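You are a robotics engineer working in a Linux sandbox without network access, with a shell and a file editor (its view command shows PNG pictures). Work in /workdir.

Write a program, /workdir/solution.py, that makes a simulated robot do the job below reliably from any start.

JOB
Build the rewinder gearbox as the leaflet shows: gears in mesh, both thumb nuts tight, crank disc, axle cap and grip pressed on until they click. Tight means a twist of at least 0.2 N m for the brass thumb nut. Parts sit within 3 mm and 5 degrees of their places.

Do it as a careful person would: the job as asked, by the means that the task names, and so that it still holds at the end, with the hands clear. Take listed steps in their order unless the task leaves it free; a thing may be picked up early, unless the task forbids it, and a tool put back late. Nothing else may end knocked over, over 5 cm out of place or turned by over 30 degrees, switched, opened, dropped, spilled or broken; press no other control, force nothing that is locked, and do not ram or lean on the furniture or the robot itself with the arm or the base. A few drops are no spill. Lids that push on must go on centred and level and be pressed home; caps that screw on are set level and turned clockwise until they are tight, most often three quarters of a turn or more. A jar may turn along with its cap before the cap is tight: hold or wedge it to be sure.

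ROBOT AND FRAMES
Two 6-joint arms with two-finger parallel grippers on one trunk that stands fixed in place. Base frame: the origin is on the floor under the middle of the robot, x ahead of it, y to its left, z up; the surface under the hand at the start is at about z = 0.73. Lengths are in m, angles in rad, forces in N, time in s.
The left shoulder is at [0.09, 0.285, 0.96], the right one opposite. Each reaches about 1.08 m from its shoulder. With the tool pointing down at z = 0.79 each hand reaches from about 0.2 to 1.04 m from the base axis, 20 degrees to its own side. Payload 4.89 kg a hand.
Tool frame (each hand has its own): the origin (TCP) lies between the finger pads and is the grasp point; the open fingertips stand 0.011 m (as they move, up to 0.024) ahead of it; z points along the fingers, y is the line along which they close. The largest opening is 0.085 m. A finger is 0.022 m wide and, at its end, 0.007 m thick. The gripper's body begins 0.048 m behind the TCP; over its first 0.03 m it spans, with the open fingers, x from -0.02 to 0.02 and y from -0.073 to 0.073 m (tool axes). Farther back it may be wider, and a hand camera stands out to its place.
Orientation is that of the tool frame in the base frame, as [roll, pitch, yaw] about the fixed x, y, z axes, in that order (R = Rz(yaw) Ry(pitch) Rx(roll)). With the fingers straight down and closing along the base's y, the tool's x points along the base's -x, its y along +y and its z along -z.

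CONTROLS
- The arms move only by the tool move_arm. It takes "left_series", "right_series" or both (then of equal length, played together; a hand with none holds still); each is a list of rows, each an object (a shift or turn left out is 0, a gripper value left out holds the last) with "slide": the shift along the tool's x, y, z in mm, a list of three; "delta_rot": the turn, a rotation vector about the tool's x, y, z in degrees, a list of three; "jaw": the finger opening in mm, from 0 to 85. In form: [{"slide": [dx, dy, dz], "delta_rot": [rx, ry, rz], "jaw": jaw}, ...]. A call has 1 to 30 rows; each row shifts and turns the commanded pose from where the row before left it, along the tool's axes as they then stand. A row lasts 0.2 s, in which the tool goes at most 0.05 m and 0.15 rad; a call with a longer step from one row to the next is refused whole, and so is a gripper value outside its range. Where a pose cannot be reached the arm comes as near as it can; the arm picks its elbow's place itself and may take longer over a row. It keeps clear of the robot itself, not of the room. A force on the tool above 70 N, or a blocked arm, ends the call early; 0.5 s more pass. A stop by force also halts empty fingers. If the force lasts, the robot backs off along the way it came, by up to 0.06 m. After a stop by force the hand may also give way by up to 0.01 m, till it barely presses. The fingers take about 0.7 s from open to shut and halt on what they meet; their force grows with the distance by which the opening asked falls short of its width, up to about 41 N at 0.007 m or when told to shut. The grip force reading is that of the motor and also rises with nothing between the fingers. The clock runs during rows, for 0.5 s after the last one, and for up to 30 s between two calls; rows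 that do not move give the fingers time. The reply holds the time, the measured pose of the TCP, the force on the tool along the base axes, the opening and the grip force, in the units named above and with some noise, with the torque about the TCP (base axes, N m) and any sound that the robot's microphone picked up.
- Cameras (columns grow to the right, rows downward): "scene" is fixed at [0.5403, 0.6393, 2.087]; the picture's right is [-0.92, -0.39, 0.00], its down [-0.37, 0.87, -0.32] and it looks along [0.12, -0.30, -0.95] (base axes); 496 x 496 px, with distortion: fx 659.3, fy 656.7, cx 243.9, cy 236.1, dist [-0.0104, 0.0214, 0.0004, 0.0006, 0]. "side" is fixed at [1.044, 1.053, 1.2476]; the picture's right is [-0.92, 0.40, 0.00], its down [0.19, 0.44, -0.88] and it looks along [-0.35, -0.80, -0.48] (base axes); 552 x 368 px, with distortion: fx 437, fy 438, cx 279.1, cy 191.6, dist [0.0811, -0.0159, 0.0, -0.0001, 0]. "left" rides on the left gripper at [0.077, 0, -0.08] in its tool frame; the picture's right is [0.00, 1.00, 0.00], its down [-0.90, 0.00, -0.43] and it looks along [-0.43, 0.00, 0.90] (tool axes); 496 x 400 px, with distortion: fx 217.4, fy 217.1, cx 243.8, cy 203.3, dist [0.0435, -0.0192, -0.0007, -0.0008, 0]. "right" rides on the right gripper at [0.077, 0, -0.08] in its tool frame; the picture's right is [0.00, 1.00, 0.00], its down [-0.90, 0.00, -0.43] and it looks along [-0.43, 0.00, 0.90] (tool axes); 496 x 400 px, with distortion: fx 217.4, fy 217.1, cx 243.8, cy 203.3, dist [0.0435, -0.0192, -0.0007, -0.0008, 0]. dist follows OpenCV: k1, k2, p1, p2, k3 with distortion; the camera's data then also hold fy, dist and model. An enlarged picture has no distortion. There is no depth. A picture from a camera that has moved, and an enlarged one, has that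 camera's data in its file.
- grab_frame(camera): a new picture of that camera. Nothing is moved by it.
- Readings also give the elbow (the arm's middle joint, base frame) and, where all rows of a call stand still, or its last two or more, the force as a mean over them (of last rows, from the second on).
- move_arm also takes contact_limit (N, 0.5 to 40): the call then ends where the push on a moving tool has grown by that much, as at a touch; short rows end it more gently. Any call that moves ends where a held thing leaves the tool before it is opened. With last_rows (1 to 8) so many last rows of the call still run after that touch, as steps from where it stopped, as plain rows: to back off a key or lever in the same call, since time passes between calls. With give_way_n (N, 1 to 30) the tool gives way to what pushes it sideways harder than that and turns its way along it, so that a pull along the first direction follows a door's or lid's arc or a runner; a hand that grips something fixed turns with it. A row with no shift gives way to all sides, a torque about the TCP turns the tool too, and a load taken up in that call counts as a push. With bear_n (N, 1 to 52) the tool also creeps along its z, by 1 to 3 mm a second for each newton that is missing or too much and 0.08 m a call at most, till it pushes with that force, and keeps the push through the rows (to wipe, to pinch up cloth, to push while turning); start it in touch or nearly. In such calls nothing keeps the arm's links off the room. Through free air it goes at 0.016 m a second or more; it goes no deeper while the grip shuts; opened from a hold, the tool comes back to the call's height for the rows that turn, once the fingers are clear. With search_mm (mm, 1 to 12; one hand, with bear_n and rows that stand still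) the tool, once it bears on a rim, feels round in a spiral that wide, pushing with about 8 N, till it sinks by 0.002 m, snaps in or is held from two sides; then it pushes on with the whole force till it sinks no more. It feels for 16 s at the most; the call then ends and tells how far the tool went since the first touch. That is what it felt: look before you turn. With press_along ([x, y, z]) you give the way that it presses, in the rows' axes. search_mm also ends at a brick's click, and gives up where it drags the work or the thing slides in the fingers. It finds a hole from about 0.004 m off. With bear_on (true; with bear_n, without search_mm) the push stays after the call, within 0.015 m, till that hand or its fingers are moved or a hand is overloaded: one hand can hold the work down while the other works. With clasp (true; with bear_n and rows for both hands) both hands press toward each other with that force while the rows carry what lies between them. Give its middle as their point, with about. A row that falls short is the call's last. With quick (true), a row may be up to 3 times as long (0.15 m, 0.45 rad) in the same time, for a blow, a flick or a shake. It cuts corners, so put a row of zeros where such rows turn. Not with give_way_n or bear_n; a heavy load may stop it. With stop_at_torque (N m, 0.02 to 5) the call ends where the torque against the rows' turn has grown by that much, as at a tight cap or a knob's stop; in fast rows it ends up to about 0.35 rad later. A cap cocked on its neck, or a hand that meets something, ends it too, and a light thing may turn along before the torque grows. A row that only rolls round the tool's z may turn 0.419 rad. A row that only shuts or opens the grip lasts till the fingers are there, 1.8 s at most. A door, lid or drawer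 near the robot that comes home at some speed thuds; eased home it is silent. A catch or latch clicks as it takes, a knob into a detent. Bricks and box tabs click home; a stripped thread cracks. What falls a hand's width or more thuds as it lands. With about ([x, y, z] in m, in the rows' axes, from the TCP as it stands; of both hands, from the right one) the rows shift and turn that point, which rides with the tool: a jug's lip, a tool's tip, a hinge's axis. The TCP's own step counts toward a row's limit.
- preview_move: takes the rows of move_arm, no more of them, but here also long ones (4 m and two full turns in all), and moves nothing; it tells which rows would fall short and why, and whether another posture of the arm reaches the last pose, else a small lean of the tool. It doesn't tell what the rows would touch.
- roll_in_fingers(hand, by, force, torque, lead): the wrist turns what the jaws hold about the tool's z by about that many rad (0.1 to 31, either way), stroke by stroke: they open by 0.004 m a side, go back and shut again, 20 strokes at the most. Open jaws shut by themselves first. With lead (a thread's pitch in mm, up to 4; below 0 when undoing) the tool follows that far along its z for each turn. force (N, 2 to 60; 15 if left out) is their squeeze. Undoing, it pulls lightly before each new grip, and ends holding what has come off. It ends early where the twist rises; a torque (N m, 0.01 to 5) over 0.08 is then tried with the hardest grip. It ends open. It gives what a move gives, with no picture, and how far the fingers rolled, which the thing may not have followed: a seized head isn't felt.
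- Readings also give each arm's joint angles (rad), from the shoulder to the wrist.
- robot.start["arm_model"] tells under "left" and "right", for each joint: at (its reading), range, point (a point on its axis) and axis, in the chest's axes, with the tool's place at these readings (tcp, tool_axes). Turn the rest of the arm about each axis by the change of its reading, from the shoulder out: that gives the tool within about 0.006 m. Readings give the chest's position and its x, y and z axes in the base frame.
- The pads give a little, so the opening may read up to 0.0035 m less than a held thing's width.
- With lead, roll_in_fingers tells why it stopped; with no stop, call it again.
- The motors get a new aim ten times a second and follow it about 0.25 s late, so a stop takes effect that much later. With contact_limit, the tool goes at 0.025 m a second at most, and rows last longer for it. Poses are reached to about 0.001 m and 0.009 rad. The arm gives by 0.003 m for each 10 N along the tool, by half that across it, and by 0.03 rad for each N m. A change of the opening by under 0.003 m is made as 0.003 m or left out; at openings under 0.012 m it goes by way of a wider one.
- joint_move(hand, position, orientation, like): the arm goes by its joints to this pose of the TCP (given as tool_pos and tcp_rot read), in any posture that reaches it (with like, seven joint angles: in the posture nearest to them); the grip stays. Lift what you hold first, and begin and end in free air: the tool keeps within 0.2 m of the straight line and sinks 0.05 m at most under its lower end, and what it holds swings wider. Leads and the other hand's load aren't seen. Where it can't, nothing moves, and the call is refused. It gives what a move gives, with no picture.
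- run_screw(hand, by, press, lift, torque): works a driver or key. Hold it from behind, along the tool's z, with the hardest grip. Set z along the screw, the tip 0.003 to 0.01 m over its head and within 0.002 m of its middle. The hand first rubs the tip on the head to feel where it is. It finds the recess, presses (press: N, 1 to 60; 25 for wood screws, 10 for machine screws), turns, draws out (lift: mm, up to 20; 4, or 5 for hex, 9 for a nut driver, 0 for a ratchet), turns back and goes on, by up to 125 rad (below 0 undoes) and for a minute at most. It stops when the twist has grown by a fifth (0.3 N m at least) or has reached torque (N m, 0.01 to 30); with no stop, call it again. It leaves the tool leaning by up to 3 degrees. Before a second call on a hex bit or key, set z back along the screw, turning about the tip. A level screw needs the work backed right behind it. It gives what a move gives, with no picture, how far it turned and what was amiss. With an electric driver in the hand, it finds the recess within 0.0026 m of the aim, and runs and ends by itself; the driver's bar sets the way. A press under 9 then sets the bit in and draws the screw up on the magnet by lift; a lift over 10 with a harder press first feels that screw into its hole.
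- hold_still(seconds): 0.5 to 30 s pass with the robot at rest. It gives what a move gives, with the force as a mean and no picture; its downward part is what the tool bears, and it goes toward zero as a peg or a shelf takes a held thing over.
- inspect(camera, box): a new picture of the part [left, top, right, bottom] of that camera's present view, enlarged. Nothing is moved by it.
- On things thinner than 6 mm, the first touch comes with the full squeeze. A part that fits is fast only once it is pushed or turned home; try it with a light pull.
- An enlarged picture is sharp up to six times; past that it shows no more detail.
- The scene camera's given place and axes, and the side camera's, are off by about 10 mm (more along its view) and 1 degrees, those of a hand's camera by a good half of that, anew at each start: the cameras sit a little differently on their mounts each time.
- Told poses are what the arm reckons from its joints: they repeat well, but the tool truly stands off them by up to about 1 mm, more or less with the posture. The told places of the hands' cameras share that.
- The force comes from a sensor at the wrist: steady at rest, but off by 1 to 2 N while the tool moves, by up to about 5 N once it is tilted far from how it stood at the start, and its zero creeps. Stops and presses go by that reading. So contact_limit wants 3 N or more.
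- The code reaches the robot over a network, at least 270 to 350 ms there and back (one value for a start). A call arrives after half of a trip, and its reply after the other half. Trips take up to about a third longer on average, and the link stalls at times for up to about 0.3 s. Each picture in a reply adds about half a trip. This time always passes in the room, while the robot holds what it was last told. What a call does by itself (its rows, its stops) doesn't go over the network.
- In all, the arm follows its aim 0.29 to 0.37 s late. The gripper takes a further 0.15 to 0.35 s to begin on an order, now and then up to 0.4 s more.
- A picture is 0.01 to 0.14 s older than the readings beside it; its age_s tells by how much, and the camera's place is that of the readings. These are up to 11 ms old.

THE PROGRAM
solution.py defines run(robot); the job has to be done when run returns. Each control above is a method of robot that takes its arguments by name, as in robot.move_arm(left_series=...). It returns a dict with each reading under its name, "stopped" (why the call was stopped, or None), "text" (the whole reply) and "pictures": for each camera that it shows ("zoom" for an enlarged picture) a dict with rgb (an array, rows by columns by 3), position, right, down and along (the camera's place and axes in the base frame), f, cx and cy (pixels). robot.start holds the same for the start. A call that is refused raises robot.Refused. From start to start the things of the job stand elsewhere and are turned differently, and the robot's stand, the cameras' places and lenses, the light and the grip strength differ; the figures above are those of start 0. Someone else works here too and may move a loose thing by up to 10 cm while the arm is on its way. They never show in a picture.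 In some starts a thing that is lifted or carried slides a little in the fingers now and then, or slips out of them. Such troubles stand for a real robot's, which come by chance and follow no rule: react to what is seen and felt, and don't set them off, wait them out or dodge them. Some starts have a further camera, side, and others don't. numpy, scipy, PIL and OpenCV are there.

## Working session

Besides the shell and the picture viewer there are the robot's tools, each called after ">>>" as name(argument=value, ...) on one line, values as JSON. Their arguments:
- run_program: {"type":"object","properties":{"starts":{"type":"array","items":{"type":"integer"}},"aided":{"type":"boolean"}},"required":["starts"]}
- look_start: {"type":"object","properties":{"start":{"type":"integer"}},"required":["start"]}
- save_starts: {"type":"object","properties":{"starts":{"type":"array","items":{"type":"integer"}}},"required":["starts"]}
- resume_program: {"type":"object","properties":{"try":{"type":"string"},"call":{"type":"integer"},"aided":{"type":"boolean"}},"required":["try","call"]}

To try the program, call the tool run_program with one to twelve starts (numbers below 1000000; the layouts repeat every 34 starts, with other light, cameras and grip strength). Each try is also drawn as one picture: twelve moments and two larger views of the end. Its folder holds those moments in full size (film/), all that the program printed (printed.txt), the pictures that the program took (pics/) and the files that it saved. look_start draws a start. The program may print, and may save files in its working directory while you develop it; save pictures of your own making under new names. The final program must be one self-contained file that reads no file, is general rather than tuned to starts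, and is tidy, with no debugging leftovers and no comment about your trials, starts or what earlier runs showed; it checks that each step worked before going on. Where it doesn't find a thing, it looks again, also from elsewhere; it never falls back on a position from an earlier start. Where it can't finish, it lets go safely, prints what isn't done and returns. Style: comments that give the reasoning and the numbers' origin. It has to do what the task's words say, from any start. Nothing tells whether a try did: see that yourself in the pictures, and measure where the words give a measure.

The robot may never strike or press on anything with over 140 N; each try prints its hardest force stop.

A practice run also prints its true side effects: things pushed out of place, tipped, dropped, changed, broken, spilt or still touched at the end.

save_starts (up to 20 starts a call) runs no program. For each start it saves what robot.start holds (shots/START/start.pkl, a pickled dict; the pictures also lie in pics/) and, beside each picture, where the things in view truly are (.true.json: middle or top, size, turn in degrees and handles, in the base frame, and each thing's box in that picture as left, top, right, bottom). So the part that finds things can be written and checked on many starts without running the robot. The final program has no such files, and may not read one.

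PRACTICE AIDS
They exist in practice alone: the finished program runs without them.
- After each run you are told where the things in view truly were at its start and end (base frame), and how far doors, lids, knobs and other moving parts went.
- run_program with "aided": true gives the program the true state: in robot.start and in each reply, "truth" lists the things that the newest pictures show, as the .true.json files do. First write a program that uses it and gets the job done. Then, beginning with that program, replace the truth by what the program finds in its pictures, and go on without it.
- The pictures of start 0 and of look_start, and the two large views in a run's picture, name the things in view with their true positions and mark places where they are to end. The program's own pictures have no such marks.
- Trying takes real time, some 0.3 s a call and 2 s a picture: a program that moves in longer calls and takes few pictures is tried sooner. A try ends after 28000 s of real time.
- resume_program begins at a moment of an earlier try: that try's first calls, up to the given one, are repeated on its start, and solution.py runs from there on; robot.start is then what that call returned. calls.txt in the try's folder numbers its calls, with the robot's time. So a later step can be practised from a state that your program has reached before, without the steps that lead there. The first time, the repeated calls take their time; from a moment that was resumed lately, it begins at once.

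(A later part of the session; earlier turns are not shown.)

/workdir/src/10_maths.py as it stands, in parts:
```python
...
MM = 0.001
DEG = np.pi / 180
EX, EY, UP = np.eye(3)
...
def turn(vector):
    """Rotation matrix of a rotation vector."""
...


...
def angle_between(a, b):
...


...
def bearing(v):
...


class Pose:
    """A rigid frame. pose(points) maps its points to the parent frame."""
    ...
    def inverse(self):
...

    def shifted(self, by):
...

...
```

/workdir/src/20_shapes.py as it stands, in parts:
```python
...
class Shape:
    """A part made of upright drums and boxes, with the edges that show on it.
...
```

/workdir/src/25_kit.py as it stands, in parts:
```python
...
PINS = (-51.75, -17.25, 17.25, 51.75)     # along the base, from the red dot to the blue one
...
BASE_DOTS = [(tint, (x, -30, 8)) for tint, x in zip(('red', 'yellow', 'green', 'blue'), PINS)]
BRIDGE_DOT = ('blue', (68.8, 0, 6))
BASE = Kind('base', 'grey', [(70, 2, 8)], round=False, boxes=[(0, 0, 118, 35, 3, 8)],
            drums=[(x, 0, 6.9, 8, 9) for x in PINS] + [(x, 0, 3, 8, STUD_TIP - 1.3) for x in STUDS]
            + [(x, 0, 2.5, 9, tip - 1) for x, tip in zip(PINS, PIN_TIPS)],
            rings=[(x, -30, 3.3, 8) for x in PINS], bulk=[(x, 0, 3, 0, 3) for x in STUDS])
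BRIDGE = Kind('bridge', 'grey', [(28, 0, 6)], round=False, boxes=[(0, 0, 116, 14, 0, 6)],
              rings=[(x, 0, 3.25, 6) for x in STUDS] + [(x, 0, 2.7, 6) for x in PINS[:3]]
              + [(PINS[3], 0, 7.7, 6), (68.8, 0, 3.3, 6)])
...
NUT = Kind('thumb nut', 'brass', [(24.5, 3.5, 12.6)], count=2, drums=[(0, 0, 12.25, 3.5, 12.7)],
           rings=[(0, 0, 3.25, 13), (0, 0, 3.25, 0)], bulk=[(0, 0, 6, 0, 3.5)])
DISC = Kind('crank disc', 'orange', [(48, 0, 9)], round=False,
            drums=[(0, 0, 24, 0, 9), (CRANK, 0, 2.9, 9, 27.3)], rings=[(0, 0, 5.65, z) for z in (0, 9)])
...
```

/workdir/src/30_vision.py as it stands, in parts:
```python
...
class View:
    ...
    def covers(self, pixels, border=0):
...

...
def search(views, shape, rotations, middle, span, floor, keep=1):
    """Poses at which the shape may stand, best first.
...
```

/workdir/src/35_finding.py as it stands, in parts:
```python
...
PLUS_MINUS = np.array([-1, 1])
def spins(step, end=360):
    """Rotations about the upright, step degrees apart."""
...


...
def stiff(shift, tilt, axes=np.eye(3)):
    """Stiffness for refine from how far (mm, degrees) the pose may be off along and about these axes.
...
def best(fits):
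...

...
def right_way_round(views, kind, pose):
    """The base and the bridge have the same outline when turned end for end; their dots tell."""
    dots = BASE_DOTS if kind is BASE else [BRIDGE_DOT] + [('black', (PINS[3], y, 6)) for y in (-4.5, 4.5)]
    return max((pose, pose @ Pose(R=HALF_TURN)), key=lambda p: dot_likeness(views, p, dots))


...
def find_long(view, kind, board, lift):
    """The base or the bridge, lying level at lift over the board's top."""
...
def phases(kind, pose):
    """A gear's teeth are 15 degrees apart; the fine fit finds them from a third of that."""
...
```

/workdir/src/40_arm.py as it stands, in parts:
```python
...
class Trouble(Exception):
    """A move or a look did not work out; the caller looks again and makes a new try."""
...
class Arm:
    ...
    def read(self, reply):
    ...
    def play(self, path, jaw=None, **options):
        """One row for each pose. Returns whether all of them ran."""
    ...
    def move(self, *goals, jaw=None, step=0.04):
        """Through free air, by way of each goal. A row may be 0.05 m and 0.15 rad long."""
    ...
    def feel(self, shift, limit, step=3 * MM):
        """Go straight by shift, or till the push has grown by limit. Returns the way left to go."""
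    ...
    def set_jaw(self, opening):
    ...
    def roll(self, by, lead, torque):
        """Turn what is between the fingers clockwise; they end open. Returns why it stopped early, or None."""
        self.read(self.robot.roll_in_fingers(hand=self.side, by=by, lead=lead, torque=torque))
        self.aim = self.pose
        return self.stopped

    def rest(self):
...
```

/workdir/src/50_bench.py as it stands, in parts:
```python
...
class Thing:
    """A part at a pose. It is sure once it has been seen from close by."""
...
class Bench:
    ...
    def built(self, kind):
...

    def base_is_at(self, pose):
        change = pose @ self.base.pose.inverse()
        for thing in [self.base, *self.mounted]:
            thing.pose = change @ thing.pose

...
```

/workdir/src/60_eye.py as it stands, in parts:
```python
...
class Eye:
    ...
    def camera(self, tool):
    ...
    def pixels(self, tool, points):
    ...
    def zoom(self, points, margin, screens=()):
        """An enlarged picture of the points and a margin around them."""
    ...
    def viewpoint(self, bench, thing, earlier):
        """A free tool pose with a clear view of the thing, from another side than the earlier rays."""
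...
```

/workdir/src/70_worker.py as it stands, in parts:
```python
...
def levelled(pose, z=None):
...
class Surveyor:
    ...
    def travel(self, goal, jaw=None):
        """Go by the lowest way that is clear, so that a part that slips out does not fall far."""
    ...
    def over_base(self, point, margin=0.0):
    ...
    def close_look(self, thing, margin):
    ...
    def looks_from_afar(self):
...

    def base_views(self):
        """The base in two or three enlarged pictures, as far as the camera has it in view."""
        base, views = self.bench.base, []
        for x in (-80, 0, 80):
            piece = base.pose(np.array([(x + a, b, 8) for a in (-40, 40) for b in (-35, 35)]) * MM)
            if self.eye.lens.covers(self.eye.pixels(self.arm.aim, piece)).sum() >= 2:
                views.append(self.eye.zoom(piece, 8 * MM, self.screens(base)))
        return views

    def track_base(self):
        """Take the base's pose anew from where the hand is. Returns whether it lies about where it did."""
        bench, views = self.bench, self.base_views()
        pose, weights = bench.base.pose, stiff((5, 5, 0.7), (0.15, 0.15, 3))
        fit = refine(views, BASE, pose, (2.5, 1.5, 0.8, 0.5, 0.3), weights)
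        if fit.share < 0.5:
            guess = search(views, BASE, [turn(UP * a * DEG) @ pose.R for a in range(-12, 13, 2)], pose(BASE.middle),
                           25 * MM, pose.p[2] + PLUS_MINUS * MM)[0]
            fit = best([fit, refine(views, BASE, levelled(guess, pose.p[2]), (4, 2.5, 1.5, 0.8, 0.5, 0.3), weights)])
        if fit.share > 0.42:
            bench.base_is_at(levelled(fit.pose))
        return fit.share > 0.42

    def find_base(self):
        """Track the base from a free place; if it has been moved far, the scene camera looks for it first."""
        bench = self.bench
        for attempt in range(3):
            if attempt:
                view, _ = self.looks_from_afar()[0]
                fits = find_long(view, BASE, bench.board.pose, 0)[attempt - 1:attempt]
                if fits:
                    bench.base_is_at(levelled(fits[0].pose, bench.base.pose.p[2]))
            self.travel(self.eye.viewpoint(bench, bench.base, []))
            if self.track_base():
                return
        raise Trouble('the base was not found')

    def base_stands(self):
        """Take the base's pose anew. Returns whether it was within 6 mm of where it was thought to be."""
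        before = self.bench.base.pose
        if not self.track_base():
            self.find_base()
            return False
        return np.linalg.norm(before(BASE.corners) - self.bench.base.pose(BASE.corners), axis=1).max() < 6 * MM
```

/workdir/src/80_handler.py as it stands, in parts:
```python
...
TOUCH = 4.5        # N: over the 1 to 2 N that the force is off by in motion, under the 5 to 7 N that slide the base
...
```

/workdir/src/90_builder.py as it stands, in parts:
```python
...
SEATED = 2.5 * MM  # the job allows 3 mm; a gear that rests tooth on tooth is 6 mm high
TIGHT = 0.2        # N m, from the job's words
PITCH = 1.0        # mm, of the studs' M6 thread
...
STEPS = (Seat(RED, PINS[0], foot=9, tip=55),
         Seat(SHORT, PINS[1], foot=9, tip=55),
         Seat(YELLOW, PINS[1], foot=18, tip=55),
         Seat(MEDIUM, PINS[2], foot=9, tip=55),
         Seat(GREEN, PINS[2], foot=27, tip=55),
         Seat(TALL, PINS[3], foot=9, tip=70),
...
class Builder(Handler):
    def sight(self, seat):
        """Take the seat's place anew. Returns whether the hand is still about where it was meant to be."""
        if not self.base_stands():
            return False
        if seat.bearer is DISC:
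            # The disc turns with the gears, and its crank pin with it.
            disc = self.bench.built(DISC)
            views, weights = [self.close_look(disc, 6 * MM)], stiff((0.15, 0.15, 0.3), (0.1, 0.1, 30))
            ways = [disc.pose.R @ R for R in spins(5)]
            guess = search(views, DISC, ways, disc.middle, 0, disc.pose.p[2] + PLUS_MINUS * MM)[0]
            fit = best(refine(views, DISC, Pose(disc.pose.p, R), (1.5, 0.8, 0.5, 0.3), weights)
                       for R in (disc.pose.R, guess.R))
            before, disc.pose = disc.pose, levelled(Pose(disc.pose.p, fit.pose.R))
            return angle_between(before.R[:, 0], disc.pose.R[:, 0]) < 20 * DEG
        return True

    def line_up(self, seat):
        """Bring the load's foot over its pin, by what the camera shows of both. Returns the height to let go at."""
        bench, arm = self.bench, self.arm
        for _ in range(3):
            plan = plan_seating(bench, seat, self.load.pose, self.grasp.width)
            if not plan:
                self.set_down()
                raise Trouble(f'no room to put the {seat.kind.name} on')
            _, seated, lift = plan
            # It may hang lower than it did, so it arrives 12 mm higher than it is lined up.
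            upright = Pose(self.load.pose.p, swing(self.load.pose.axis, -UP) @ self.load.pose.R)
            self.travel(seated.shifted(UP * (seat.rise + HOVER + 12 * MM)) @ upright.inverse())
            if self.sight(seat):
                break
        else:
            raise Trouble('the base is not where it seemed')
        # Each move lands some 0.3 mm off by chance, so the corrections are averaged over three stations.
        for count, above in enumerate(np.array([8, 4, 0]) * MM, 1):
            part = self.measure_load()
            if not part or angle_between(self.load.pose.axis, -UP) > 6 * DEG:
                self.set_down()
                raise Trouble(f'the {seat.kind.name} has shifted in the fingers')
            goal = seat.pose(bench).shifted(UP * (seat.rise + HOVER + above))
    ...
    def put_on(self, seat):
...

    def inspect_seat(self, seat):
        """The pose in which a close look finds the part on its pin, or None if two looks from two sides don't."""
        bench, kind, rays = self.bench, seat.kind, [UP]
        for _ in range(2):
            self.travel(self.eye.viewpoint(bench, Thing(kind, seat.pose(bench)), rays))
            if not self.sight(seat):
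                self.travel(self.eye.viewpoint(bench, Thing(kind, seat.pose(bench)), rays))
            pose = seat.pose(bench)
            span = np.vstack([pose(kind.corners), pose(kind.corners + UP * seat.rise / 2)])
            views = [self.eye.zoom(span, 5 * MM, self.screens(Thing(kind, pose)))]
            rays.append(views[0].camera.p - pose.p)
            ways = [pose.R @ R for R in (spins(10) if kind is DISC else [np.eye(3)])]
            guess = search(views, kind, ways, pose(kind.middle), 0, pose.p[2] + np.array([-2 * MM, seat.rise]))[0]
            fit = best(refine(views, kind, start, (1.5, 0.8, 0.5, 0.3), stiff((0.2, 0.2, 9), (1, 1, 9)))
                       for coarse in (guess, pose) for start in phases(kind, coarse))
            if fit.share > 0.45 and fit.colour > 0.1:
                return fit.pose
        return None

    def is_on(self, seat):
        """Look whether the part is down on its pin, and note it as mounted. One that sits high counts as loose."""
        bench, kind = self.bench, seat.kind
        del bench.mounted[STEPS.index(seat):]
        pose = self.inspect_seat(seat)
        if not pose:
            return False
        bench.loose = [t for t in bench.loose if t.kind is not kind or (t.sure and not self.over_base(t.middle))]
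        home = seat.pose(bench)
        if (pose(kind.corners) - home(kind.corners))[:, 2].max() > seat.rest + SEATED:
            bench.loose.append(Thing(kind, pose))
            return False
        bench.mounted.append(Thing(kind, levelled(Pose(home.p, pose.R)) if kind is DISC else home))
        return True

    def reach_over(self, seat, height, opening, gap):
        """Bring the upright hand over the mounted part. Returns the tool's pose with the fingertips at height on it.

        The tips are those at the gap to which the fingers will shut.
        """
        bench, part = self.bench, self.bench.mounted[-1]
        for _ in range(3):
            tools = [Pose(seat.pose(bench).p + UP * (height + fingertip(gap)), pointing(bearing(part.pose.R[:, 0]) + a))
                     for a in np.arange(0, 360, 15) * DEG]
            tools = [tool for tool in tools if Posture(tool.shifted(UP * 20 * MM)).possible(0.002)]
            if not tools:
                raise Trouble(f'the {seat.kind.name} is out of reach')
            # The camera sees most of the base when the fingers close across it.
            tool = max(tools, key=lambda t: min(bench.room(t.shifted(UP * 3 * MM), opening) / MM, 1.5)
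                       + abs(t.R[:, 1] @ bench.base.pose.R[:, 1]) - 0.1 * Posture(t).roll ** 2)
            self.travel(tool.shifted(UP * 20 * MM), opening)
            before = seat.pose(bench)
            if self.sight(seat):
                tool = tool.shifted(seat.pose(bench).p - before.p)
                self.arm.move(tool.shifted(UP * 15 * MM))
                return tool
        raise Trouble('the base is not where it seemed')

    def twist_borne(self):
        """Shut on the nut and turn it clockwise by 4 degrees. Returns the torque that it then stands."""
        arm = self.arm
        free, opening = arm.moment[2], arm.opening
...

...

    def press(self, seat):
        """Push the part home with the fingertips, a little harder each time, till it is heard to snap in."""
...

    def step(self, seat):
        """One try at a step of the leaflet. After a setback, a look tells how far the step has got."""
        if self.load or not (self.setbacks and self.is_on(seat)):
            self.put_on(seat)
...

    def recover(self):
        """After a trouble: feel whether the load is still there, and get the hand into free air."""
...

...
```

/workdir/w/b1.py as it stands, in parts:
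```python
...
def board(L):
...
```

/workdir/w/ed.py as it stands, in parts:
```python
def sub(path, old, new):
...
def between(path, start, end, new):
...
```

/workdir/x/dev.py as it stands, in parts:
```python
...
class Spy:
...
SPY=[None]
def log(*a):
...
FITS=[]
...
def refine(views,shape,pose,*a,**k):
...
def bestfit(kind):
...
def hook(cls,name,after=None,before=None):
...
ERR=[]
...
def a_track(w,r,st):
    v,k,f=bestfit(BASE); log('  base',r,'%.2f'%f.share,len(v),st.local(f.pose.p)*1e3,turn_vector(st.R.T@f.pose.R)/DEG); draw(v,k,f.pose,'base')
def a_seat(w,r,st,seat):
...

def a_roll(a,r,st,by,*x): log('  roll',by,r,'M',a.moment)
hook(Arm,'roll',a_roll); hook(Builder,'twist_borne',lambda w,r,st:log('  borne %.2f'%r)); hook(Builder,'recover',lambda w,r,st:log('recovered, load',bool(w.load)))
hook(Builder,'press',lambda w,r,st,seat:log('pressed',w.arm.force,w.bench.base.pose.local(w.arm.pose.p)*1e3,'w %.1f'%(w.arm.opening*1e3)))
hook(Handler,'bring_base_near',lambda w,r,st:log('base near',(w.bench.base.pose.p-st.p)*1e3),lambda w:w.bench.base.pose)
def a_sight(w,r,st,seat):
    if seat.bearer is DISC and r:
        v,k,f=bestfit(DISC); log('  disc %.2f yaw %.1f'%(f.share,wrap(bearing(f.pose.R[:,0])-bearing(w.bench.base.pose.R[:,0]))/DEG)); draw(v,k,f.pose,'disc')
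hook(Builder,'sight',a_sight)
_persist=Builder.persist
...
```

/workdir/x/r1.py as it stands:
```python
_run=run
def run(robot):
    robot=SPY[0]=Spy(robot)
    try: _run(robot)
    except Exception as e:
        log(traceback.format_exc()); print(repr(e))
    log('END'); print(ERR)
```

```bash
cd /workdir && PYTHONPATH=w python3 - <<'EOF'
from ed import *
sub('src/50_bench.py','''    def base_is_at(self, pose):''','''    def gearbox(self):
        """The base with all that is mounted on it, as one shape. A gear's teeth may stand any way, so it is bulk."""
        drums, boxes, rings, bulk = [], [], [], []
        for thing in [self.base, *self.mounted]:
            kind, at = thing.kind, self.base.pose.inverse() @ thing.pose

            def placed(rows, heights):
                rows = rows.copy()
                rows[:, :2] = at(rows[:, :3] * (1, 1, 0))[:, :2]
                rows[:, -heights:] += at.p[2]
                return list(rows / MM)

            bulk += placed(kind.solids[0 if kind.teeth else len(kind.drums):], 2)
            if not kind.teeth:
                drums += placed(kind.drums, 2)
                boxes += placed(kind.boxes, 2)
                rings += placed(kind.rings, 1)
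        return Shape(BASE.tint, drums, boxes, rings, bulk=bulk)

    def base_is_at(self, pose):''')
between('src/70_worker.py','    def base_views(self):','    def base_stands(self):','''    def base_views(self):
        """The gearbox in two or three enlarged pictures, as far as the camera has it in view."""
        bench, views = self.bench, []
        screens = [t for t in self.screens(bench.base) if t not in bench.mounted]
        for x in (-80, 0, 80):
            piece = bench.base.pose(np.array([(x + a, b, 8) for a in (-40, 40) for b in (-35, 35)]) * MM)
            if self.eye.lens.covers(self.eye.pixels(self.arm.aim, piece)).sum() >= 2:
                views.append(self.eye.zoom(piece, 8 * MM, screens))
        return views

    def track_base(self):
        """Take the base's pose anew from where the hand is. Returns whether it was made out."""
        bench, views, shape = self.bench, self.base_views(), self.bench.gearbox()
        pose, weights = bench.base.pose, stiff((5, 5, 0.7), (0.15, 0.15, 3))
        fit = best(refine(views, shape, pose, reaches, weights) for reaches in ((2.5, 1.5, 0.8, 0.5, 0.3), (0.8, 0.5, 0.3)))
        if views and fit.share < 0.55:
            guesses = search(views, shape, [turn(UP * a * DEG) @ pose.R for a in range(-12, 13, 2)], pose(shape.middle),
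                             25 * MM, pose.p[2] + PLUS_MINUS * MM, keep=2)
            fit = best([fit] + [refine(views, shape, levelled(guess, pose.p[2]), (4, 2.5, 1.5, 0.8, 0.5, 0.3), weights)
                                for guess in guesses])
        # The long edges alone give a share of up to 0.5, so it takes more to believe that the base has moved.
        moved = np.linalg.norm(fit.pose(BASE.corners) - pose(BASE.corners), axis=1).max() > 2.5 * MM
        if fit.share < (0.55 if moved else 0.42):
            return False
        bench.base_is_at(levelled(fit.pose))
        return True

    def find_base(self):
        """Track the base from two sides. If it has been moved far, the scene camera tells where to look."""
        bench, rays = self.bench, []
        last = bench.base.pose

        def places():
            yield last
            view, _ = self.looks_from_afar()[0]
            for fit in find_long(view, bench.gearbox(), bench.board.pose, 0)[:2]:
                yield levelled(fit.pose, last.p[2])

        try:
            for place, _ in ((place, side) for place in places() for side in range(2)):
                bench.base_is_at(place)
                self.travel(self.eye.viewpoint(bench, bench.base, rays[-1:]))
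                rays.append(self.eye.camera(self.arm.aim).p - bench.base.middle)
                if self.track_base():
                    last = bench.base.pose
                    return
        finally:
            bench.base_is_at(last)
        raise Trouble('the base was not found')

''')
sub('src/35_finding.py',"    dots = BASE_DOTS if kind is BASE else [BRIDGE_DOT] + [('black', (PINS[3], y, 6)) for y in (-4.5, 4.5)]\n",
 "    dots = [BRIDGE_DOT] + [('black', (PINS[3], y, 6)) for y in (-4.5, 4.5)] if kind is BRIDGE else BASE_DOTS\n")
between('src/90_builder.py','    def sight(self, seat):','    def line_up(self, seat):','''    def track_crank(self):
        """The disc turns with the gears; its crank pin shows how far. Returns whether that was under 20 degrees."""
        disc = self.bench.built(DISC)
        views, weights = [self.close_look(disc, 6 * MM)], stiff((0.15, 0.15, 0.3), (0.1, 0.1, 30))
        ways = [disc.pose.R @ R for R in spins(5)]
        guess = search(views, DISC, ways, disc.middle, 0, disc.pose.p[2] + PLUS_MINUS * MM)[0]
        fit = best(refine(views, DISC, Pose(disc.pose.p, R), (1.5, 0.8, 0.5, 0.3), weights)
                   for R in (disc.pose.R, guess.R))
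        before, disc.pose = disc.pose, levelled(Pose(disc.pose.p, fit.pose.R))
        return angle_between(before.R[:, 0], disc.pose.R[:, 0]) < 20 * DEG

''')
sub('src/90_builder.py','''            if self.sight(seat):
                break
''','''            if self.base_stands() and (seat.bearer is BASE or self.track_crank()):
                break
''')
between('src/90_builder.py','    def inspect_seat(self, seat):','    def reach_over(','''    def inspect_seat(self, seat):
        """The pose in which a close look finds the part on its pin, or None if two looks from two sides don't."""
        bench, kind, rays = self.bench, seat.kind, [UP]
        # The pin holds the part in place, but the crank pin can swing aside.
        swing_mm = 0.2 if seat.bearer is BASE else 2
        for _ in range(2):
            self.travel(self.eye.viewpoint(bench, Thing(kind, seat.pose(bench)), rays))
            if not self.base_stands():
                self.travel(self.eye.viewpoint(bench, Thing(kind, seat.pose(bench)), rays))
            pose = seat.pose(bench)
            span = np.vstack([pose(kind.corners), pose(kind.corners + UP * seat.rise / 2)])
            views = [self.eye.zoom(span, 5 * MM, self.screens(Thing(kind, pose)))]
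            rays.append(views[0].camera.p - pose.p)
            ways = [pose.R @ R for R in (spins(10) if kind is DISC else [np.eye(3)])]
            guess = search(views, kind, ways, pose(kind.middle), 2 * int(swing_mm) * MM,
                           pose.p[2] + np.array([-2 * MM, seat.rise]))[0]
            fit = best(refine(views, kind, start, (1.5, 0.8, 0.5, 0.3), stiff((0.2, swing_mm, 9), (1, 1, 9), pose.R))
                       for coarse in (guess, pose.shifted(UP * seat.rest / 2)) for start in phases(kind, coarse))
            if fit.share > 0.45 and fit.colour > 0.1:
                return fit.pose
        return None

    def is_on(self, seat, within):
        """Look whether the part is on its pin, at most within over its seat. One that sits higher counts as loose."""
        bench, kind = self.bench, seat.kind
        del bench.mounted[STEPS.index(seat):]
        pose = self.inspect_seat(seat)
        if not pose:
            return False
        bench.loose = [t for t in bench.loose if t.kind is not kind or (t.sure and not self.over_base(t.middle))]
        if seat.bearer is DISC:
            disc = bench.built(DISC)
            disc.pose = Pose(disc.pose.p, turn(UP * bearing(pose.p - disc.pose.p)))
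        home = seat.pose(bench)
        if (pose(kind.corners) - home(kind.corners))[:, 2].max() > within + SEATED:
            bench.loose.append(Thing(kind, pose))
            return False
        home = home.shifted(UP * within)
        bench.mounted.append(Thing(kind, levelled(Pose(home.p, pose.R)) if kind is DISC else home))
        return True

''')
sub('src/90_builder.py','''            if self.sight(seat):
                tool =''','''            if self.base_stands():
                tool =''')
between('src/90_builder.py','    def twist_borne(self):','    def press(self, seat):','''    def twist_home(self):
        """Shut on the nut and turn on. Returns the highest torque that it stood.

        The pads slip at 0.2 to 0.4 N m, by how they lie on the nut's 16 facets, so they go over a whole one.
        """
        arm, torques = self.arm, []
        free, opening = arm.moment[2], arm.opening
        arm.set_jaw(0)
        while len(torques) < 9 and (len(torques) < 2 or TIGHT / 3 < max(torques) < 2 * TIGHT):
            arm.play([arm.aim @ Pose(R=turn(UP * 3 * DEG))])
            torques.append(arm.moment[2] - free)
        arm.set_jaw(opening)
        return max(torques)

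    def tighten(self, seat):
        """Run the nut down, some six turns, and make it tight with a quarter to spare."""
        arm, width = self.arm, NUT.holds[0, 0]
        # The fingertips stay 5.5 mm over the bridge, since each call follows the thread down by up to 3 mm.
        tool = self.reach_over(seat, 5.5 * MM, width + 12 * MM, width)
        if arm.feel(tool.p - arm.aim.p, TOUCH) > MM:
            raise Trouble('the fingers do not get round the thumb nut')
        torque = 0
        for _ in range(5):
            arm.roll(31 if torque < TIGHT / 2 else 3, PITCH, 1.5 * TIGHT)
            arm.move(tool, jaw=width + 12 * MM)
            torque = max(torque, self.twist_home())
            if torque > 1.25 * TIGHT:
                return
        if torque < TIGHT:
            raise Trouble('the thumb nut does not get tight')

''')
between('src/90_builder.py','        if self.load or not (self.setbacks and self.is_on(seat)):','    def recover(self):','''        if self.load or not (self.setbacks and self.is_on(seat, seat.rest)):
            self.put_on(seat)
            if not self.is_on(seat, seat.rest):
                raise Trouble(f'the {seat.kind.name} is not on its seat')
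        if seat.rest:
            (self.tighten if seat.kind is NUT else self.press)(seat)
            self.arm.move(self.arm.aim.shifted(UP * 15 * MM), step=0.008)
            if not self.is_on(seat, 0.0):
                raise Trouble(f'the {seat.kind.name} is not home')

''')
sub('src/40_arm.py','''        """Turn what is between the fingers clockwise; they end open. Returns why it stopped early, or None."""
        self.read(self.robot.roll_in_fingers(hand=self.side, by=by, lead=lead, torque=torque))
        self.aim = self.pose
        return self.stopped
''','''        """Turn what is between the fingers clockwise, by that angle or up to the torque. They end open."""
        self.read(self.robot.roll_in_fingers(hand=self.side, by=by, lead=lead, torque=torque))
        self.aim = self.pose
''')
p='/workdir/x/dev.py'; s=open(p).read()
s=s.replace("hook(Builder,'twist_borne'","hook(Builder,'twist_home'").replace("def a_roll(a,r,st,by,*x): log('  roll',by,r,'M',a.moment)\nhook(Arm,'roll',a_roll); ","")
s=s.replace("def a_sight(w,r,st,seat):\n    if seat.bearer is DISC and r:","def a_sight(w,r,st):\n    if 1:").replace("hook(Builder,'sight',a_sight)","hook(Builder,'track_crank',a_sight)")
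s=s.replace("    v,k,f=bestfit(BASE); log('  base'","    v,k,f=bestfit(FITS[-1][1]); log('  base'")
open(p,'w').write(s)
open('/workdir/x/r1.py','w').write('''_run=run
_step=Builder.step
def step(w,seat):
    if NEG and not w.setbacks: w.inspect_seat(seat); log('NEGATIVE')
    return _step(w,seat)
Builder.step=step
NEG=True
def run(robot):
    robot=SPY[0]=Spy(robot)
    try: _run(robot)
    except Exception as e:
        log(traceback.format_exc()); print(repr(e))
    log('END'); print(ERR)
''')
EOF
python3 w/mk.py 90 x/dev.py x/r1.py
```

```text
(no output)
```

>>> run_program(starts=[0,1,4,21,25,28])

```text
start 0: the program did not end by itself; ended at 981 s after 570 calls; force stops 0; side effects: none; picture: runs/025_start0/film.png
truly, at the start (base frame, m): gearbox base middle [0.801, 0.26, 0.777], turned -135.0 degrees; train gear middle [0.868, 0.616, 0.748], turned 15.0 degrees; short gear spacer middle [0.906, 0.497, 0.746], turned 178.0 degrees; train gear middle [0.944, 0.284, 0.755], turned 76.0 degrees; medium gear spacer middle [0.682, 0.446, 0.739], turned 109.0 degrees; train gear middle [0.967, 0.565, 0.75], turned 115.0 degrees; tall gear spacer middle [0.738, 0.508, 0.743], turned -7.0 degrees; train gear middle [0.806, 0.532, 0.75], turned 125.0 degrees; gearbox pillar middle [0.867, 0.225, 0.761], turned 96.0 degrees; gearbox pillar middle [0.726, -0.013, 0.749], turned 159.0 degrees; gearbox bridge middle [0.709, 0.33, 0.754], turned -135.0 degrees; brass thumb nut middle [0.59, 0.384, 0.737], turned -44.0 degrees; brass thumb nut middle [0.489, 0.112, 0.748], turned 8.0 degrees; crank disc middle [0.641, 0.009, 0.756], turned -64.0 degrees; axle cap middle [0.52, 0.163, 0.749], turned 117.0 degrees; crank grip middle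 [0.572, 0.065, 0.748], turned 13.0 degrees
truly, at the end (base frame, m): gearbox base middle [0.799, 0.261, 0.777], turned -136.0 degrees; train gear middle [0.836, 0.297, 0.769], turned 36.0 degrees; short gear spacer middle [0.811, 0.273, 0.755], turned -148.0 degrees; train gear middle [0.811, 0.273, 0.773], turned 121.0 degrees; medium gear spacer middle [0.786, 0.249, 0.76], turned 142.0 degrees; train gear middle [0.786, 0.249, 0.777], turned 147.0 degrees; tall gear spacer middle [0.761, 0.225, 0.764], turned 23.0 degrees; train gear middle [0.761, 0.225, 0.791], turned 135.0 degrees; gearbox pillar middle [0.724, 0.189, 0.769], turned 141.0 degrees; gearbox pillar middle [0.873, 0.333, 0.769], turned -157.0 degrees; gearbox bridge middle [0.798, 0.261, 0.791], turned -136.0 degrees; brass thumb nut middle [0.59, 0.384, 0.737], turned -44.0 degrees; brass thumb nut middle [0.811, 0.431, 0.748], turned 35.0 degrees; crank disc middle [0.641, 0.009, 0.756], turned -64.0 degrees; axle cap middle [0.52, 0.163, 0.749], turned 117.0 degrees; crank grip middle [0.573, 0.065, 0.749], turned 13.0 degrees

start 1: the program ran to its end; ended at 634 s after 344 calls; force stops 0; side effects: none; picture: runs/025_start1/film.png
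truly, at the start (base frame, m): gearbox base middle [0.907, 0.083, 0.777], turned -135.0 degrees; train gear middle [1.016, 0.385, 0.76], turned 156.0 degrees; short gear spacer middle [0.892, 0.164, 0.746], turned -154.0 degrees; train gear middle [1.068, 0.107, 0.755], turned 44.0 degrees; medium gear spacer middle [0.792, 0.264, 0.739], turned 134.0 degrees; train gear middle [1.102, 0.324, 0.75], turned 89.0 degrees; tall gear spacer middle [0.927, 0.32, 0.755], turned -122.0 degrees; train gear middle [0.87, 0.337, 0.743], turned -125.0 degrees; gearbox pillar middle [0.852, -0.145, 0.761], turned -92.0 degrees; gearbox pillar middle [0.798, -0.231, 0.749], turned -92.0 degrees; gearbox bridge middle [0.815, 0.153, 0.754], turned -135.0 degrees; brass thumb nut middle [0.737, 0.227, 0.737], turned 168.0 degrees; brass thumb nut middle [0.702, -0.206, 0.748], turned 68.0 degrees; crank disc middle [0.638, 0.037, 0.756], turned -2.0 degrees; axle cap middle [0.591, -0.081, 0.749], turned -120.0 degrees; crank grip middle [0.805, -0.097, 0.748], turned 52.0 degrees
truly, at the end (base frame, m): gearbox base middle [0.868, 0.075, 0.777], turned -118.0 degrees; train gear middle [0.893, 0.121, 0.769], turned 24.0 degrees; short gear spacer middle [0.876, 0.09, 0.755], turned -40.0 degrees; train gear middle [1.068, 0.107, 0.755], turned 44.0 degrees; medium gear spacer middle [0.792, 0.264, 0.739], turned 134.0 degrees; train gear middle [1.102, 0.324, 0.75], turned 89.0 degrees; tall gear spacer middle [0.927, 0.32, 0.755], turned -122.0 degrees; train gear middle [0.87, 0.337, 0.743], turned -125.0 degrees; gearbox pillar middle [0.852, -0.145, 0.761], turned -92.0 degrees; gearbox pillar middle [0.798, -0.231, 0.749], turned -92.0 degrees; gearbox bridge middle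 [0.815, 0.153, 0.754], turned -135.0 degrees; brass thumb nut middle [0.737, 0.227, 0.737], turned 168.0 degrees; brass thumb nut middle [0.702, -0.206, 0.748], turned 68.0 degrees; crank disc middle [0.638, 0.037, 0.756], turned -2.0 degrees; axle cap middle [0.591, -0.081, 0.748], turned -120.0 degrees; crank grip middle [0.804, -0.096, 0.748], turned 147.0 degrees
Stopped: no place to look at the yellow gear from. Not done: yellow gear, medium spacer, green gear, tall spacer, blue gear, pillar, pillar, bridge, thumb nut, thumb nut, crank disc, axle cap, grip.
The hand could not be drawn clear.
['no clear way', 'stopped in row 8 (left hand): the held t', 'no clear way', 'no clear way', 'no place to look at the base from', 'no place to look at the yellow gear from', 'no place to look at the yellow gear from', 'no place to look at the yellow gear from', 'no place to look at the yellow gear from', 'no place to look at the yellow gear from', 'no clear way', 'no clear way', 'no clear way', 'no clear way', 'no clear way', 'no clear way']

start 4: the program ran to its end; ended at 1240 s after 625 calls; force stops 0; side effects: none; picture: runs/025_start4/film.png
truly, at the start (base frame, m): gearbox base middle [0.766, 0.295, 0.777], turned -135.0 degrees; train gear middle [1.037, 0.496, 0.76], turned -36.0 degrees; short gear spacer middle [0.782, 0.549, 0.746], turned -73.0 degrees; train gear middle [0.861, 0.26, 0.755], turned 9.0 degrees; medium gear spacer middle [0.823, 0.605, 0.737], turned -135.0 degrees; train gear middle [0.989, 0.609, 0.739], turned -168.0 degrees; tall gear spacer middle [0.769, 0.585, 0.743], turned 96.0 degrees; train gear middle [0.902, 0.458, 0.755], turned -29.0 degrees; gearbox pillar middle [0.675, 0.104, 0.761], turned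 138.0 degrees; gearbox pillar middle [0.648, 0.054, 0.761], turned -102.0 degrees; gearbox bridge middle [0.674, 0.366, 0.754], turned -135.0 degrees; brass thumb nut middle [0.623, 0.211, 0.748], turned 20.0 degrees; brass thumb nut middle [0.518, 0.259, 0.748], turned 168.0 degrees; crank disc middle [0.562, 0.17, 0.756], turned 122.0 degrees; axle cap middle [0.541, 0.006, 0.737], turned 9.0 degrees; crank grip middle [0.467, 0.078, 0.736], turned -31.0 degrees
truly, at the end (base frame, m): gearbox base middle [0.764, 0.294, 0.777], turned -135.0 degrees; train gear middle [0.801, 0.331, 0.769], turned 89.0 degrees; short gear spacer middle [0.777, 0.306, 0.755], turned -86.0 degrees; train gear middle [0.776, 0.307, 0.773], turned 53.0 degrees; medium gear spacer middle [0.752, 0.282, 0.76], turned -12.0 degrees; train gear middle [0.752, 0.282, 0.777], turned -136.0 degrees; tall gear spacer middle [0.727, 0.258, 0.764], turned 109.0 degrees; train gear middle [0.727, 0.258, 0.791], turned 1.0 degrees; gearbox pillar middle [0.838, 0.367, 0.769], turned -162.0 degrees; gearbox pillar middle [0.69, 0.221, 0.769], turned -42.0 degrees; gearbox bridge middle [0.764, 0.295, 0.791], turned -135.0 degrees; brass thumb nut middle [0.892, 0.278, 0.748], turned 58.0 degrees; brass thumb nut middle [0.838, 0.368, 0.8], turned -167.0 degrees; crank disc middle [0.562, 0.17, 0.756], turned 122.0 degrees; axle cap middle [0.541, 0.006, 0.737], turned 9.0 degrees; crank grip middle [0.467, 0.078, 0.736], turned -31.0 degrees
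Stopped: no clear way. Not done: thumb nut, crank disc, axle cap, grip.
The hand could not be drawn clear.
['no clear way', 'no clear way', 'no clear way', 'no clear way', 'no clear way', 'no clear way', 'no clear way', 'no clear way', 'no clear way', 'no clear way', 'no clear way', 'no clear way']

start 21: the program ran to its end; ended at 1136 s after 624 calls; force stops 0; side effects: none; picture: runs/025_start21/film.png
truly, at the start (base frame, m): gearbox base middle [0.73, 0.33, 0.777], turned -135.0 degrees; train gear middle [0.841, 0.695, 0.757], turned -56.0 degrees; short gear spacer middle [0.78, 0.643, 0.737], turned 45.0 degrees; train gear middle [0.836, 0.304, 0.755], turned 141.0 degrees; medium gear spacer middle [0.771, 0.586, 0.751], turned -72.0 degrees; train gear middle [0.914, 0.623, 0.75], turned 144.0 degrees; tall gear spacer middle [0.782, 0.665, 0.743], turned -131.0 degrees; train gear middle [0.818, 0.477, 0.755], turned 135.0 degrees; gearbox pillar middle [0.87, 0.349, 0.761], turned 65.0 degrees; gearbox pillar middle [0.618, 0.102, 0.761], turned -85.0 degrees; gearbox bridge middle [0.639, 0.401, 0.754], turned -135.0 degrees; brass thumb nut middle [0.528, 0.466, 0.737], turned -91.0 degrees; brass thumb nut middle [0.56, 0.185, 0.748], turned 83.0 degrees; crank disc middle [0.455, 0.264, 0.756], turned -46.0 degrees; axle cap middle [0.629, 0.158, 0.749], turned 26.0 degrees; crank grip middle [0.563, 0.134, 0.748], turned 49.0 degrees
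truly, at the end (base frame, m): gearbox base middle [0.73, 0.331, 0.777], turned -135.0 degrees; train gear middle [0.766, 0.368, 0.769], turned -43.0 degrees; short gear spacer middle [0.742, 0.343, 0.755], turned -100.0 degrees; train gear middle [0.742, 0.343, 0.773], turned -173.0 degrees; medium gear spacer middle [0.718, 0.319, 0.76], turned -56.0 degrees; train gear middle [0.718, 0.319, 0.777], turned -177.0 degrees; tall gear spacer middle [0.693, 0.294, 0.764], turned -169.0 degrees; train gear middle [0.693, 0.294, 0.791], turned 167.0 degrees; gearbox pillar middle [0.656, 0.257, 0.769], turned 110.0 degrees; gearbox pillar middle [0.803, 0.405, 0.769], turned -26.0 degrees; gearbox bridge middle [0.73, 0.331, 0.791], turned -135.0 degrees; brass thumb nut middle [0.803, 0.405, 0.806], turned 119.0 degrees; brass thumb nut middle [0.621, 0.203, 0.748], turned 91.0 degrees; crank disc middle [0.455, 0.264, 0.756], turned -46.0 degrees; axle cap middle [0.629, 0.158, 0.749], turned 26.0 degrees; crank grip middle [0.564, 0.135, 0.749], turned 51.0 degrees
Stopped: no place to look at the thumb nut from. Not done: thumb nut, thumb nut, crank disc, axle cap, grip.
The hand could not be drawn clear.
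['the bridge is not on its seat', 'the base was not found', 'no place to look at the base from', 'no place to look at the thumb nut from', 'no place to look at the thumb nut from', 'no place to look at the thumb nut from', 'no place to look at the thumb nut from', 'no clear way', 'no clear way', 'no clear way', 'no clear way', 'no clear way', 'no clear way']

start 25: the program ran to its end; ended at 1232 s after 592 calls; force stops 0; side effects: none; picture: runs/025_start25/film.png
truly, at the start (base frame, m): gearbox base middle [0.801, 0.26, 0.777], turned -135.0 degrees; train gear middle [1.066, 0.46, 0.76], turned 139.0 degrees; short gear spacer middle [0.86, 0.445, 0.746], turned 19.0 degrees; train gear middle [1.015, 0.341, 0.755], turned -51.0 degrees; medium gear spacer middle [0.89, 0.382, 0.751], turned 164.0 degrees; train gear middle [0.981, 0.443, 0.75], turned -59.0 degrees; tall gear spacer middle [0.836, 0.393, 0.755], turned 153.0 degrees; train gear middle [0.867, 0.532, 0.755], turned 35.0 degrees; gearbox pillar middle [0.92, 0.202, 0.761], turned -41.0 degrees; gearbox pillar middle [0.707, -0.011, 0.761], turned -100.0 degrees; gearbox bridge middle [0.709, 0.33, 0.754], turned -135.0 degrees; brass thumb nut middle [0.651, 0.342, 0.748], turned 30.0 degrees; brass thumb nut middle [0.549, 0.162, 0.748], turned 136.0 degrees; crank disc middle [0.541, 0.037, 0.756], turned 61.0 degrees; axle cap middle [0.491, 0.119, 0.749], turned 106.0 degrees; crank grip middle [0.572, -0.023, 0.736], turned -153.0 degrees
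truly, at the end (base frame, m): gearbox base middle [0.801, 0.26, 0.777], turned -135.0 degrees; train gear middle [0.838, 0.296, 0.769], turned -100.0 degrees; short gear spacer middle [0.814, 0.272, 0.755], turned 56.0 degrees; train gear middle [0.814, 0.272, 0.773], turned 93.0 degrees; medium gear spacer middle [0.789, 0.248, 0.76], turned 178.0 degrees; train gear middle [0.789, 0.248, 0.777], turned -18.0 degrees; tall gear spacer middle [0.765, 0.223, 0.764], turned -173.0 degrees; train gear middle [0.764, 0.223, 0.791], turned 68.0 degrees; gearbox pillar middle [0.727, 0.187, 0.769], turned 33.0 degrees; gearbox pillar middle [0.875, 0.333, 0.769], turned -26.0 degrees; gearbox bridge middle [0.801, 0.26, 0.791], turned -135.0 degrees; brass thumb nut middle [0.703, 0.118, 0.748], turned 98.0 degrees; brass thumb nut middle [0.875, 0.333, 0.8], turned -180.0 degrees; crank disc middle [0.541, 0.038, 0.756], turned 61.0 degrees; axle cap middle [0.491, 0.119, 0.749], turned 106.0 degrees; crank grip middle [0.572, -0.023, 0.736], turned -153.0 degrees
Stopped: no clear way. Not done: thumb nut, crank disc, axle cap, grip.
['no clear way', 'no clear way', 'no clear way', 'no clear way', 'no clear way', 'no clear way', 'no clear way']

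start 28: the program ran to its end; ended at 1359 s after 678 calls; force stops 0; side effects: none; picture: runs/025_start28/film.png
truly, at the start (base frame, m): gearbox base middle [0.73, 0.33, 0.777], turned -135.0 degrees; train gear middle [0.901, 0.639, 0.76], turned -143.0 degrees; short gear spacer middle [0.686, 0.548, 0.734], turned -18.0 degrees; train gear middle [0.955, 0.41, 0.755], turned 59.0 degrees; medium gear spacer middle [0.806, 0.629, 0.751], turned -15.0 degrees; train gear middle [1.013, 0.548, 0.75], turned 102.0 degrees; tall gear spacer middle [0.784, 0.657, 0.743], turned 38.0 degrees; train gear middle [0.839, 0.467, 0.755], turned 6.0 degrees; gearbox pillar middle [0.756, 0.25, 0.761], turned -136.0 degrees; gearbox pillar middle [0.572, 0.064, 0.761], turned -84.0 degrees; gearbox bridge middle [0.639, 0.401, 0.754], turned -135.0 degrees; brass thumb nut middle [0.611, 0.304, 0.748], turned 72.0 degrees; brass thumb nut middle [0.473, 0.05, 0.737], turned 79.0 degrees; crank disc middle [0.413, 0.18, 0.756], turned 149.0 degrees; axle cap middle [0.551, 0.172, 0.749], turned -10.0 degrees; crank grip middle [0.511, 0.281, 0.748], turned 39.0 degrees
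truly, at the end (base frame, m): gearbox base middle [0.729, 0.33, 0.777], turned -135.0 degrees; train gear middle [0.766, 0.367, 0.769], turned -132.0 degrees; short gear spacer middle [0.742, 0.343, 0.755], turned 75.0 degrees; train gear middle [0.742, 0.342, 0.773], turned 90.0 degrees; medium gear spacer middle [0.717, 0.318, 0.76], turned 45.0 degrees; train gear middle [0.717, 0.318, 0.777], turned -156.0 degrees; tall gear spacer middle [0.693, 0.293, 0.764], turned 33.0 degrees; train gear middle [0.693, 0.294, 0.791], turned 36.0 degrees; gearbox pillar middle [0.656, 0.257, 0.769], turned -92.0 degrees; gearbox pillar middle [0.803, 0.403, 0.769], turned -24.0 degrees; gearbox bridge middle [0.729, 0.33, 0.791], turned -135.0 degrees; brass thumb nut middle [0.803, 0.403, 0.8], turned 129.0 degrees; brass thumb nut middle [0.656, 0.257, 0.806], turned 150.0 degrees; crank disc middle [0.413, 0.18, 0.756], turned 149.0 degrees; axle cap middle [0.551, 0.172, 0.749], turned -10.0 degrees; crank grip middle [0.519, 0.202, 0.749], turned 39.0 degrees
Stopped: no place to look at the thumb nut from. Not done: thumb nut, crank disc, axle cap, grip.
The hand could not be drawn clear.
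['the base was not found', 'no place to look at the thumb nut from', 'no place to look at the thumb nut from', 'no place to look at the thumb nut from', 'no place to look at the thumb nut from', 'no place to look at the thumb nut from', 'no clear way', 'no clear way', 'no clear way', 'no clear way', 'no clear way', 'no clear way']
```

```bash
cd /workdir; cat runs/025_start0/printed.txt | tail -5; tail -12 runs/025_start0/log.txt | cut -c1-220; tail -3 runs/025_start0/calls.txt; ls -la --time-style=full-iso runs/025_start0/ | awk '{print $7,$9}' | sort | sed -n '2,40p' | tr '\n' ' '; echo; for s in 0 1 4 21 25 28; do grep -B1 NEGATIVE runs/025_start$s/log.txt | grep seat | awk '{printf "%s ", $(NF>8?0:0)}' | sed 's/[0-9]* [0-9]*s seat //g; s/\[[^]]*\]//g; s/tilt [0-9.]*//g; s/False//g' ; echo; done
```

```text
520 891s   feel 15.5 left 12.1 dF [-0.8  0.7  1.1]
521 895s    ~ move_arm {'bear_n': 5, 'search_mm': 4} stopped in row 2 (left hand): it sank and bears again, or is held from two sides; the commanded pose is now the measured one ['the left tool went since the first touch
524 904s   feel 26.5 left 2.8 dF [0.3 0.5 0.9]
526 908s set down [811.37 430.89 747.27] tilt 0
526 908s TROUBLE in lower the thumb nut does not go on its pin
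528 911s recovered, load False
532 915s   base False 0.33 2 [0.13 2.83 0.26] [-0.02  0.01  0.06]
536 920s   base True 0.57 3 [-1.6  -0.37 -0.6 ] [-0.08 -0.06  0.01]
540 932s   base False 0.26 1 [ 8.84 -0.89  0.02] [-0.   0.  -0.9]
544 936s   base False 0.00 3 [0. 0. 0.] [ 0.  0. -0.]
547 942s   base False 0.00 2 [0. 0. 0.] [ 0.  0. -0.]
566 957s AFAR
568 979.2 s move_arm
569 979.6 s inspect
570 980.2 s inspect
00:00:00.000000000 calls.txt 00:00:00.000000000 film.png 11:42:25.552999739 solution.py 11:42:25.853860761 printed.txt 11:42:28.518152166 .. 11:42:48.074813847 scene19.pkl 11:44:10.233563520 state45.pkl 11:49:11.620765866 state139.pkl 11:50:14.877137165 state169.pkl 11:51:57.360901357 state202.pkl 11:53:03.631162977 state233.pkl 11:55:03.975802254 state279.pkl 11:57:08.965722454 state313.pkl 11:57:39.607306927 scene342.pkl 11:59:20.150998024 state370.pkl 12:00:21.064127944 state396.pkl 12:01:35.430009031 state429.pkl 12:03:27.073877057 state484.pkl 12:06:09.798204113 ov 12:06:33.713211142 scene566.pkl 12:06:34.546205017 log.txt 12:06:51.755848467 pics 12:07:35.030207228 film 12:07:35.078207230 . 
red gear  0.02/0.00   short spacer  0.34/0.00   yellow gear  0.06/0.00   medium spacer  0.15/0.00   green gear  0.06/0.00   tall spacer  0.16/0.00   blue gear  0.03/0.00   pillar  0.03/0.02   pillar  0.22/0.44   bridge  0.16/0.24   thumb nut  0.09/0.00   
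red gear  0.04/0.00   short spacer  0.37/0.00   
red gear  0.14/0.00   short spacer  0.38/0.09   yellow gear  0.13/0.00   medium spacer  0.22/0.01   green gear  0.12/0.00   tall spacer  0.01/0.23   blue gear  0.09/0.00   pillar  0.01/0.01   pillar  0.01/0.04   bridge  0.28/0.27   thumb nut  0.09/0.00   thumb nut  0.10/0.00   
red gear  0.05/0.00   short spacer  0.40/0.06   yellow gear  0.11/0.00   medium spacer  0.03/0.02   green gear  0.17/0.00   tall spacer  0.16/0.00   blue gear  0.14/0.02   pillar  0.02/0.03   pillar  0.05/0.50   bridge  0.14/0.15   thumb nut  0.09/0.00   
red gear  0.01/0.00   short spacer  0.30/0.00   yellow gear  0.07/0.00   medium spacer  0.13/0.04   green gear  0.09/0.02   tall spacer  0.29/0.00   blue gear  0.03/0.00   pillar  0.03/0.27   pillar  0.01/0.09   bridge  0.15/0.10   thumb nut  0.08/0.00   thumb nut  0.01/0.00   
red gear  0.01/0.00   short spacer  0.20/0.05   yellow gear  0.07/0.03   medium spacer  0.08/0.00   green gear  0.06/0.00   tall spacer  0.10/0.32   blue gear  0.06/0.02   pillar  0.01/0.03   pillar  0.01/0.05   bridge  0.10/0.20   thumb nut  0.08/0.00   thumb nut  0.05/0.00   
```

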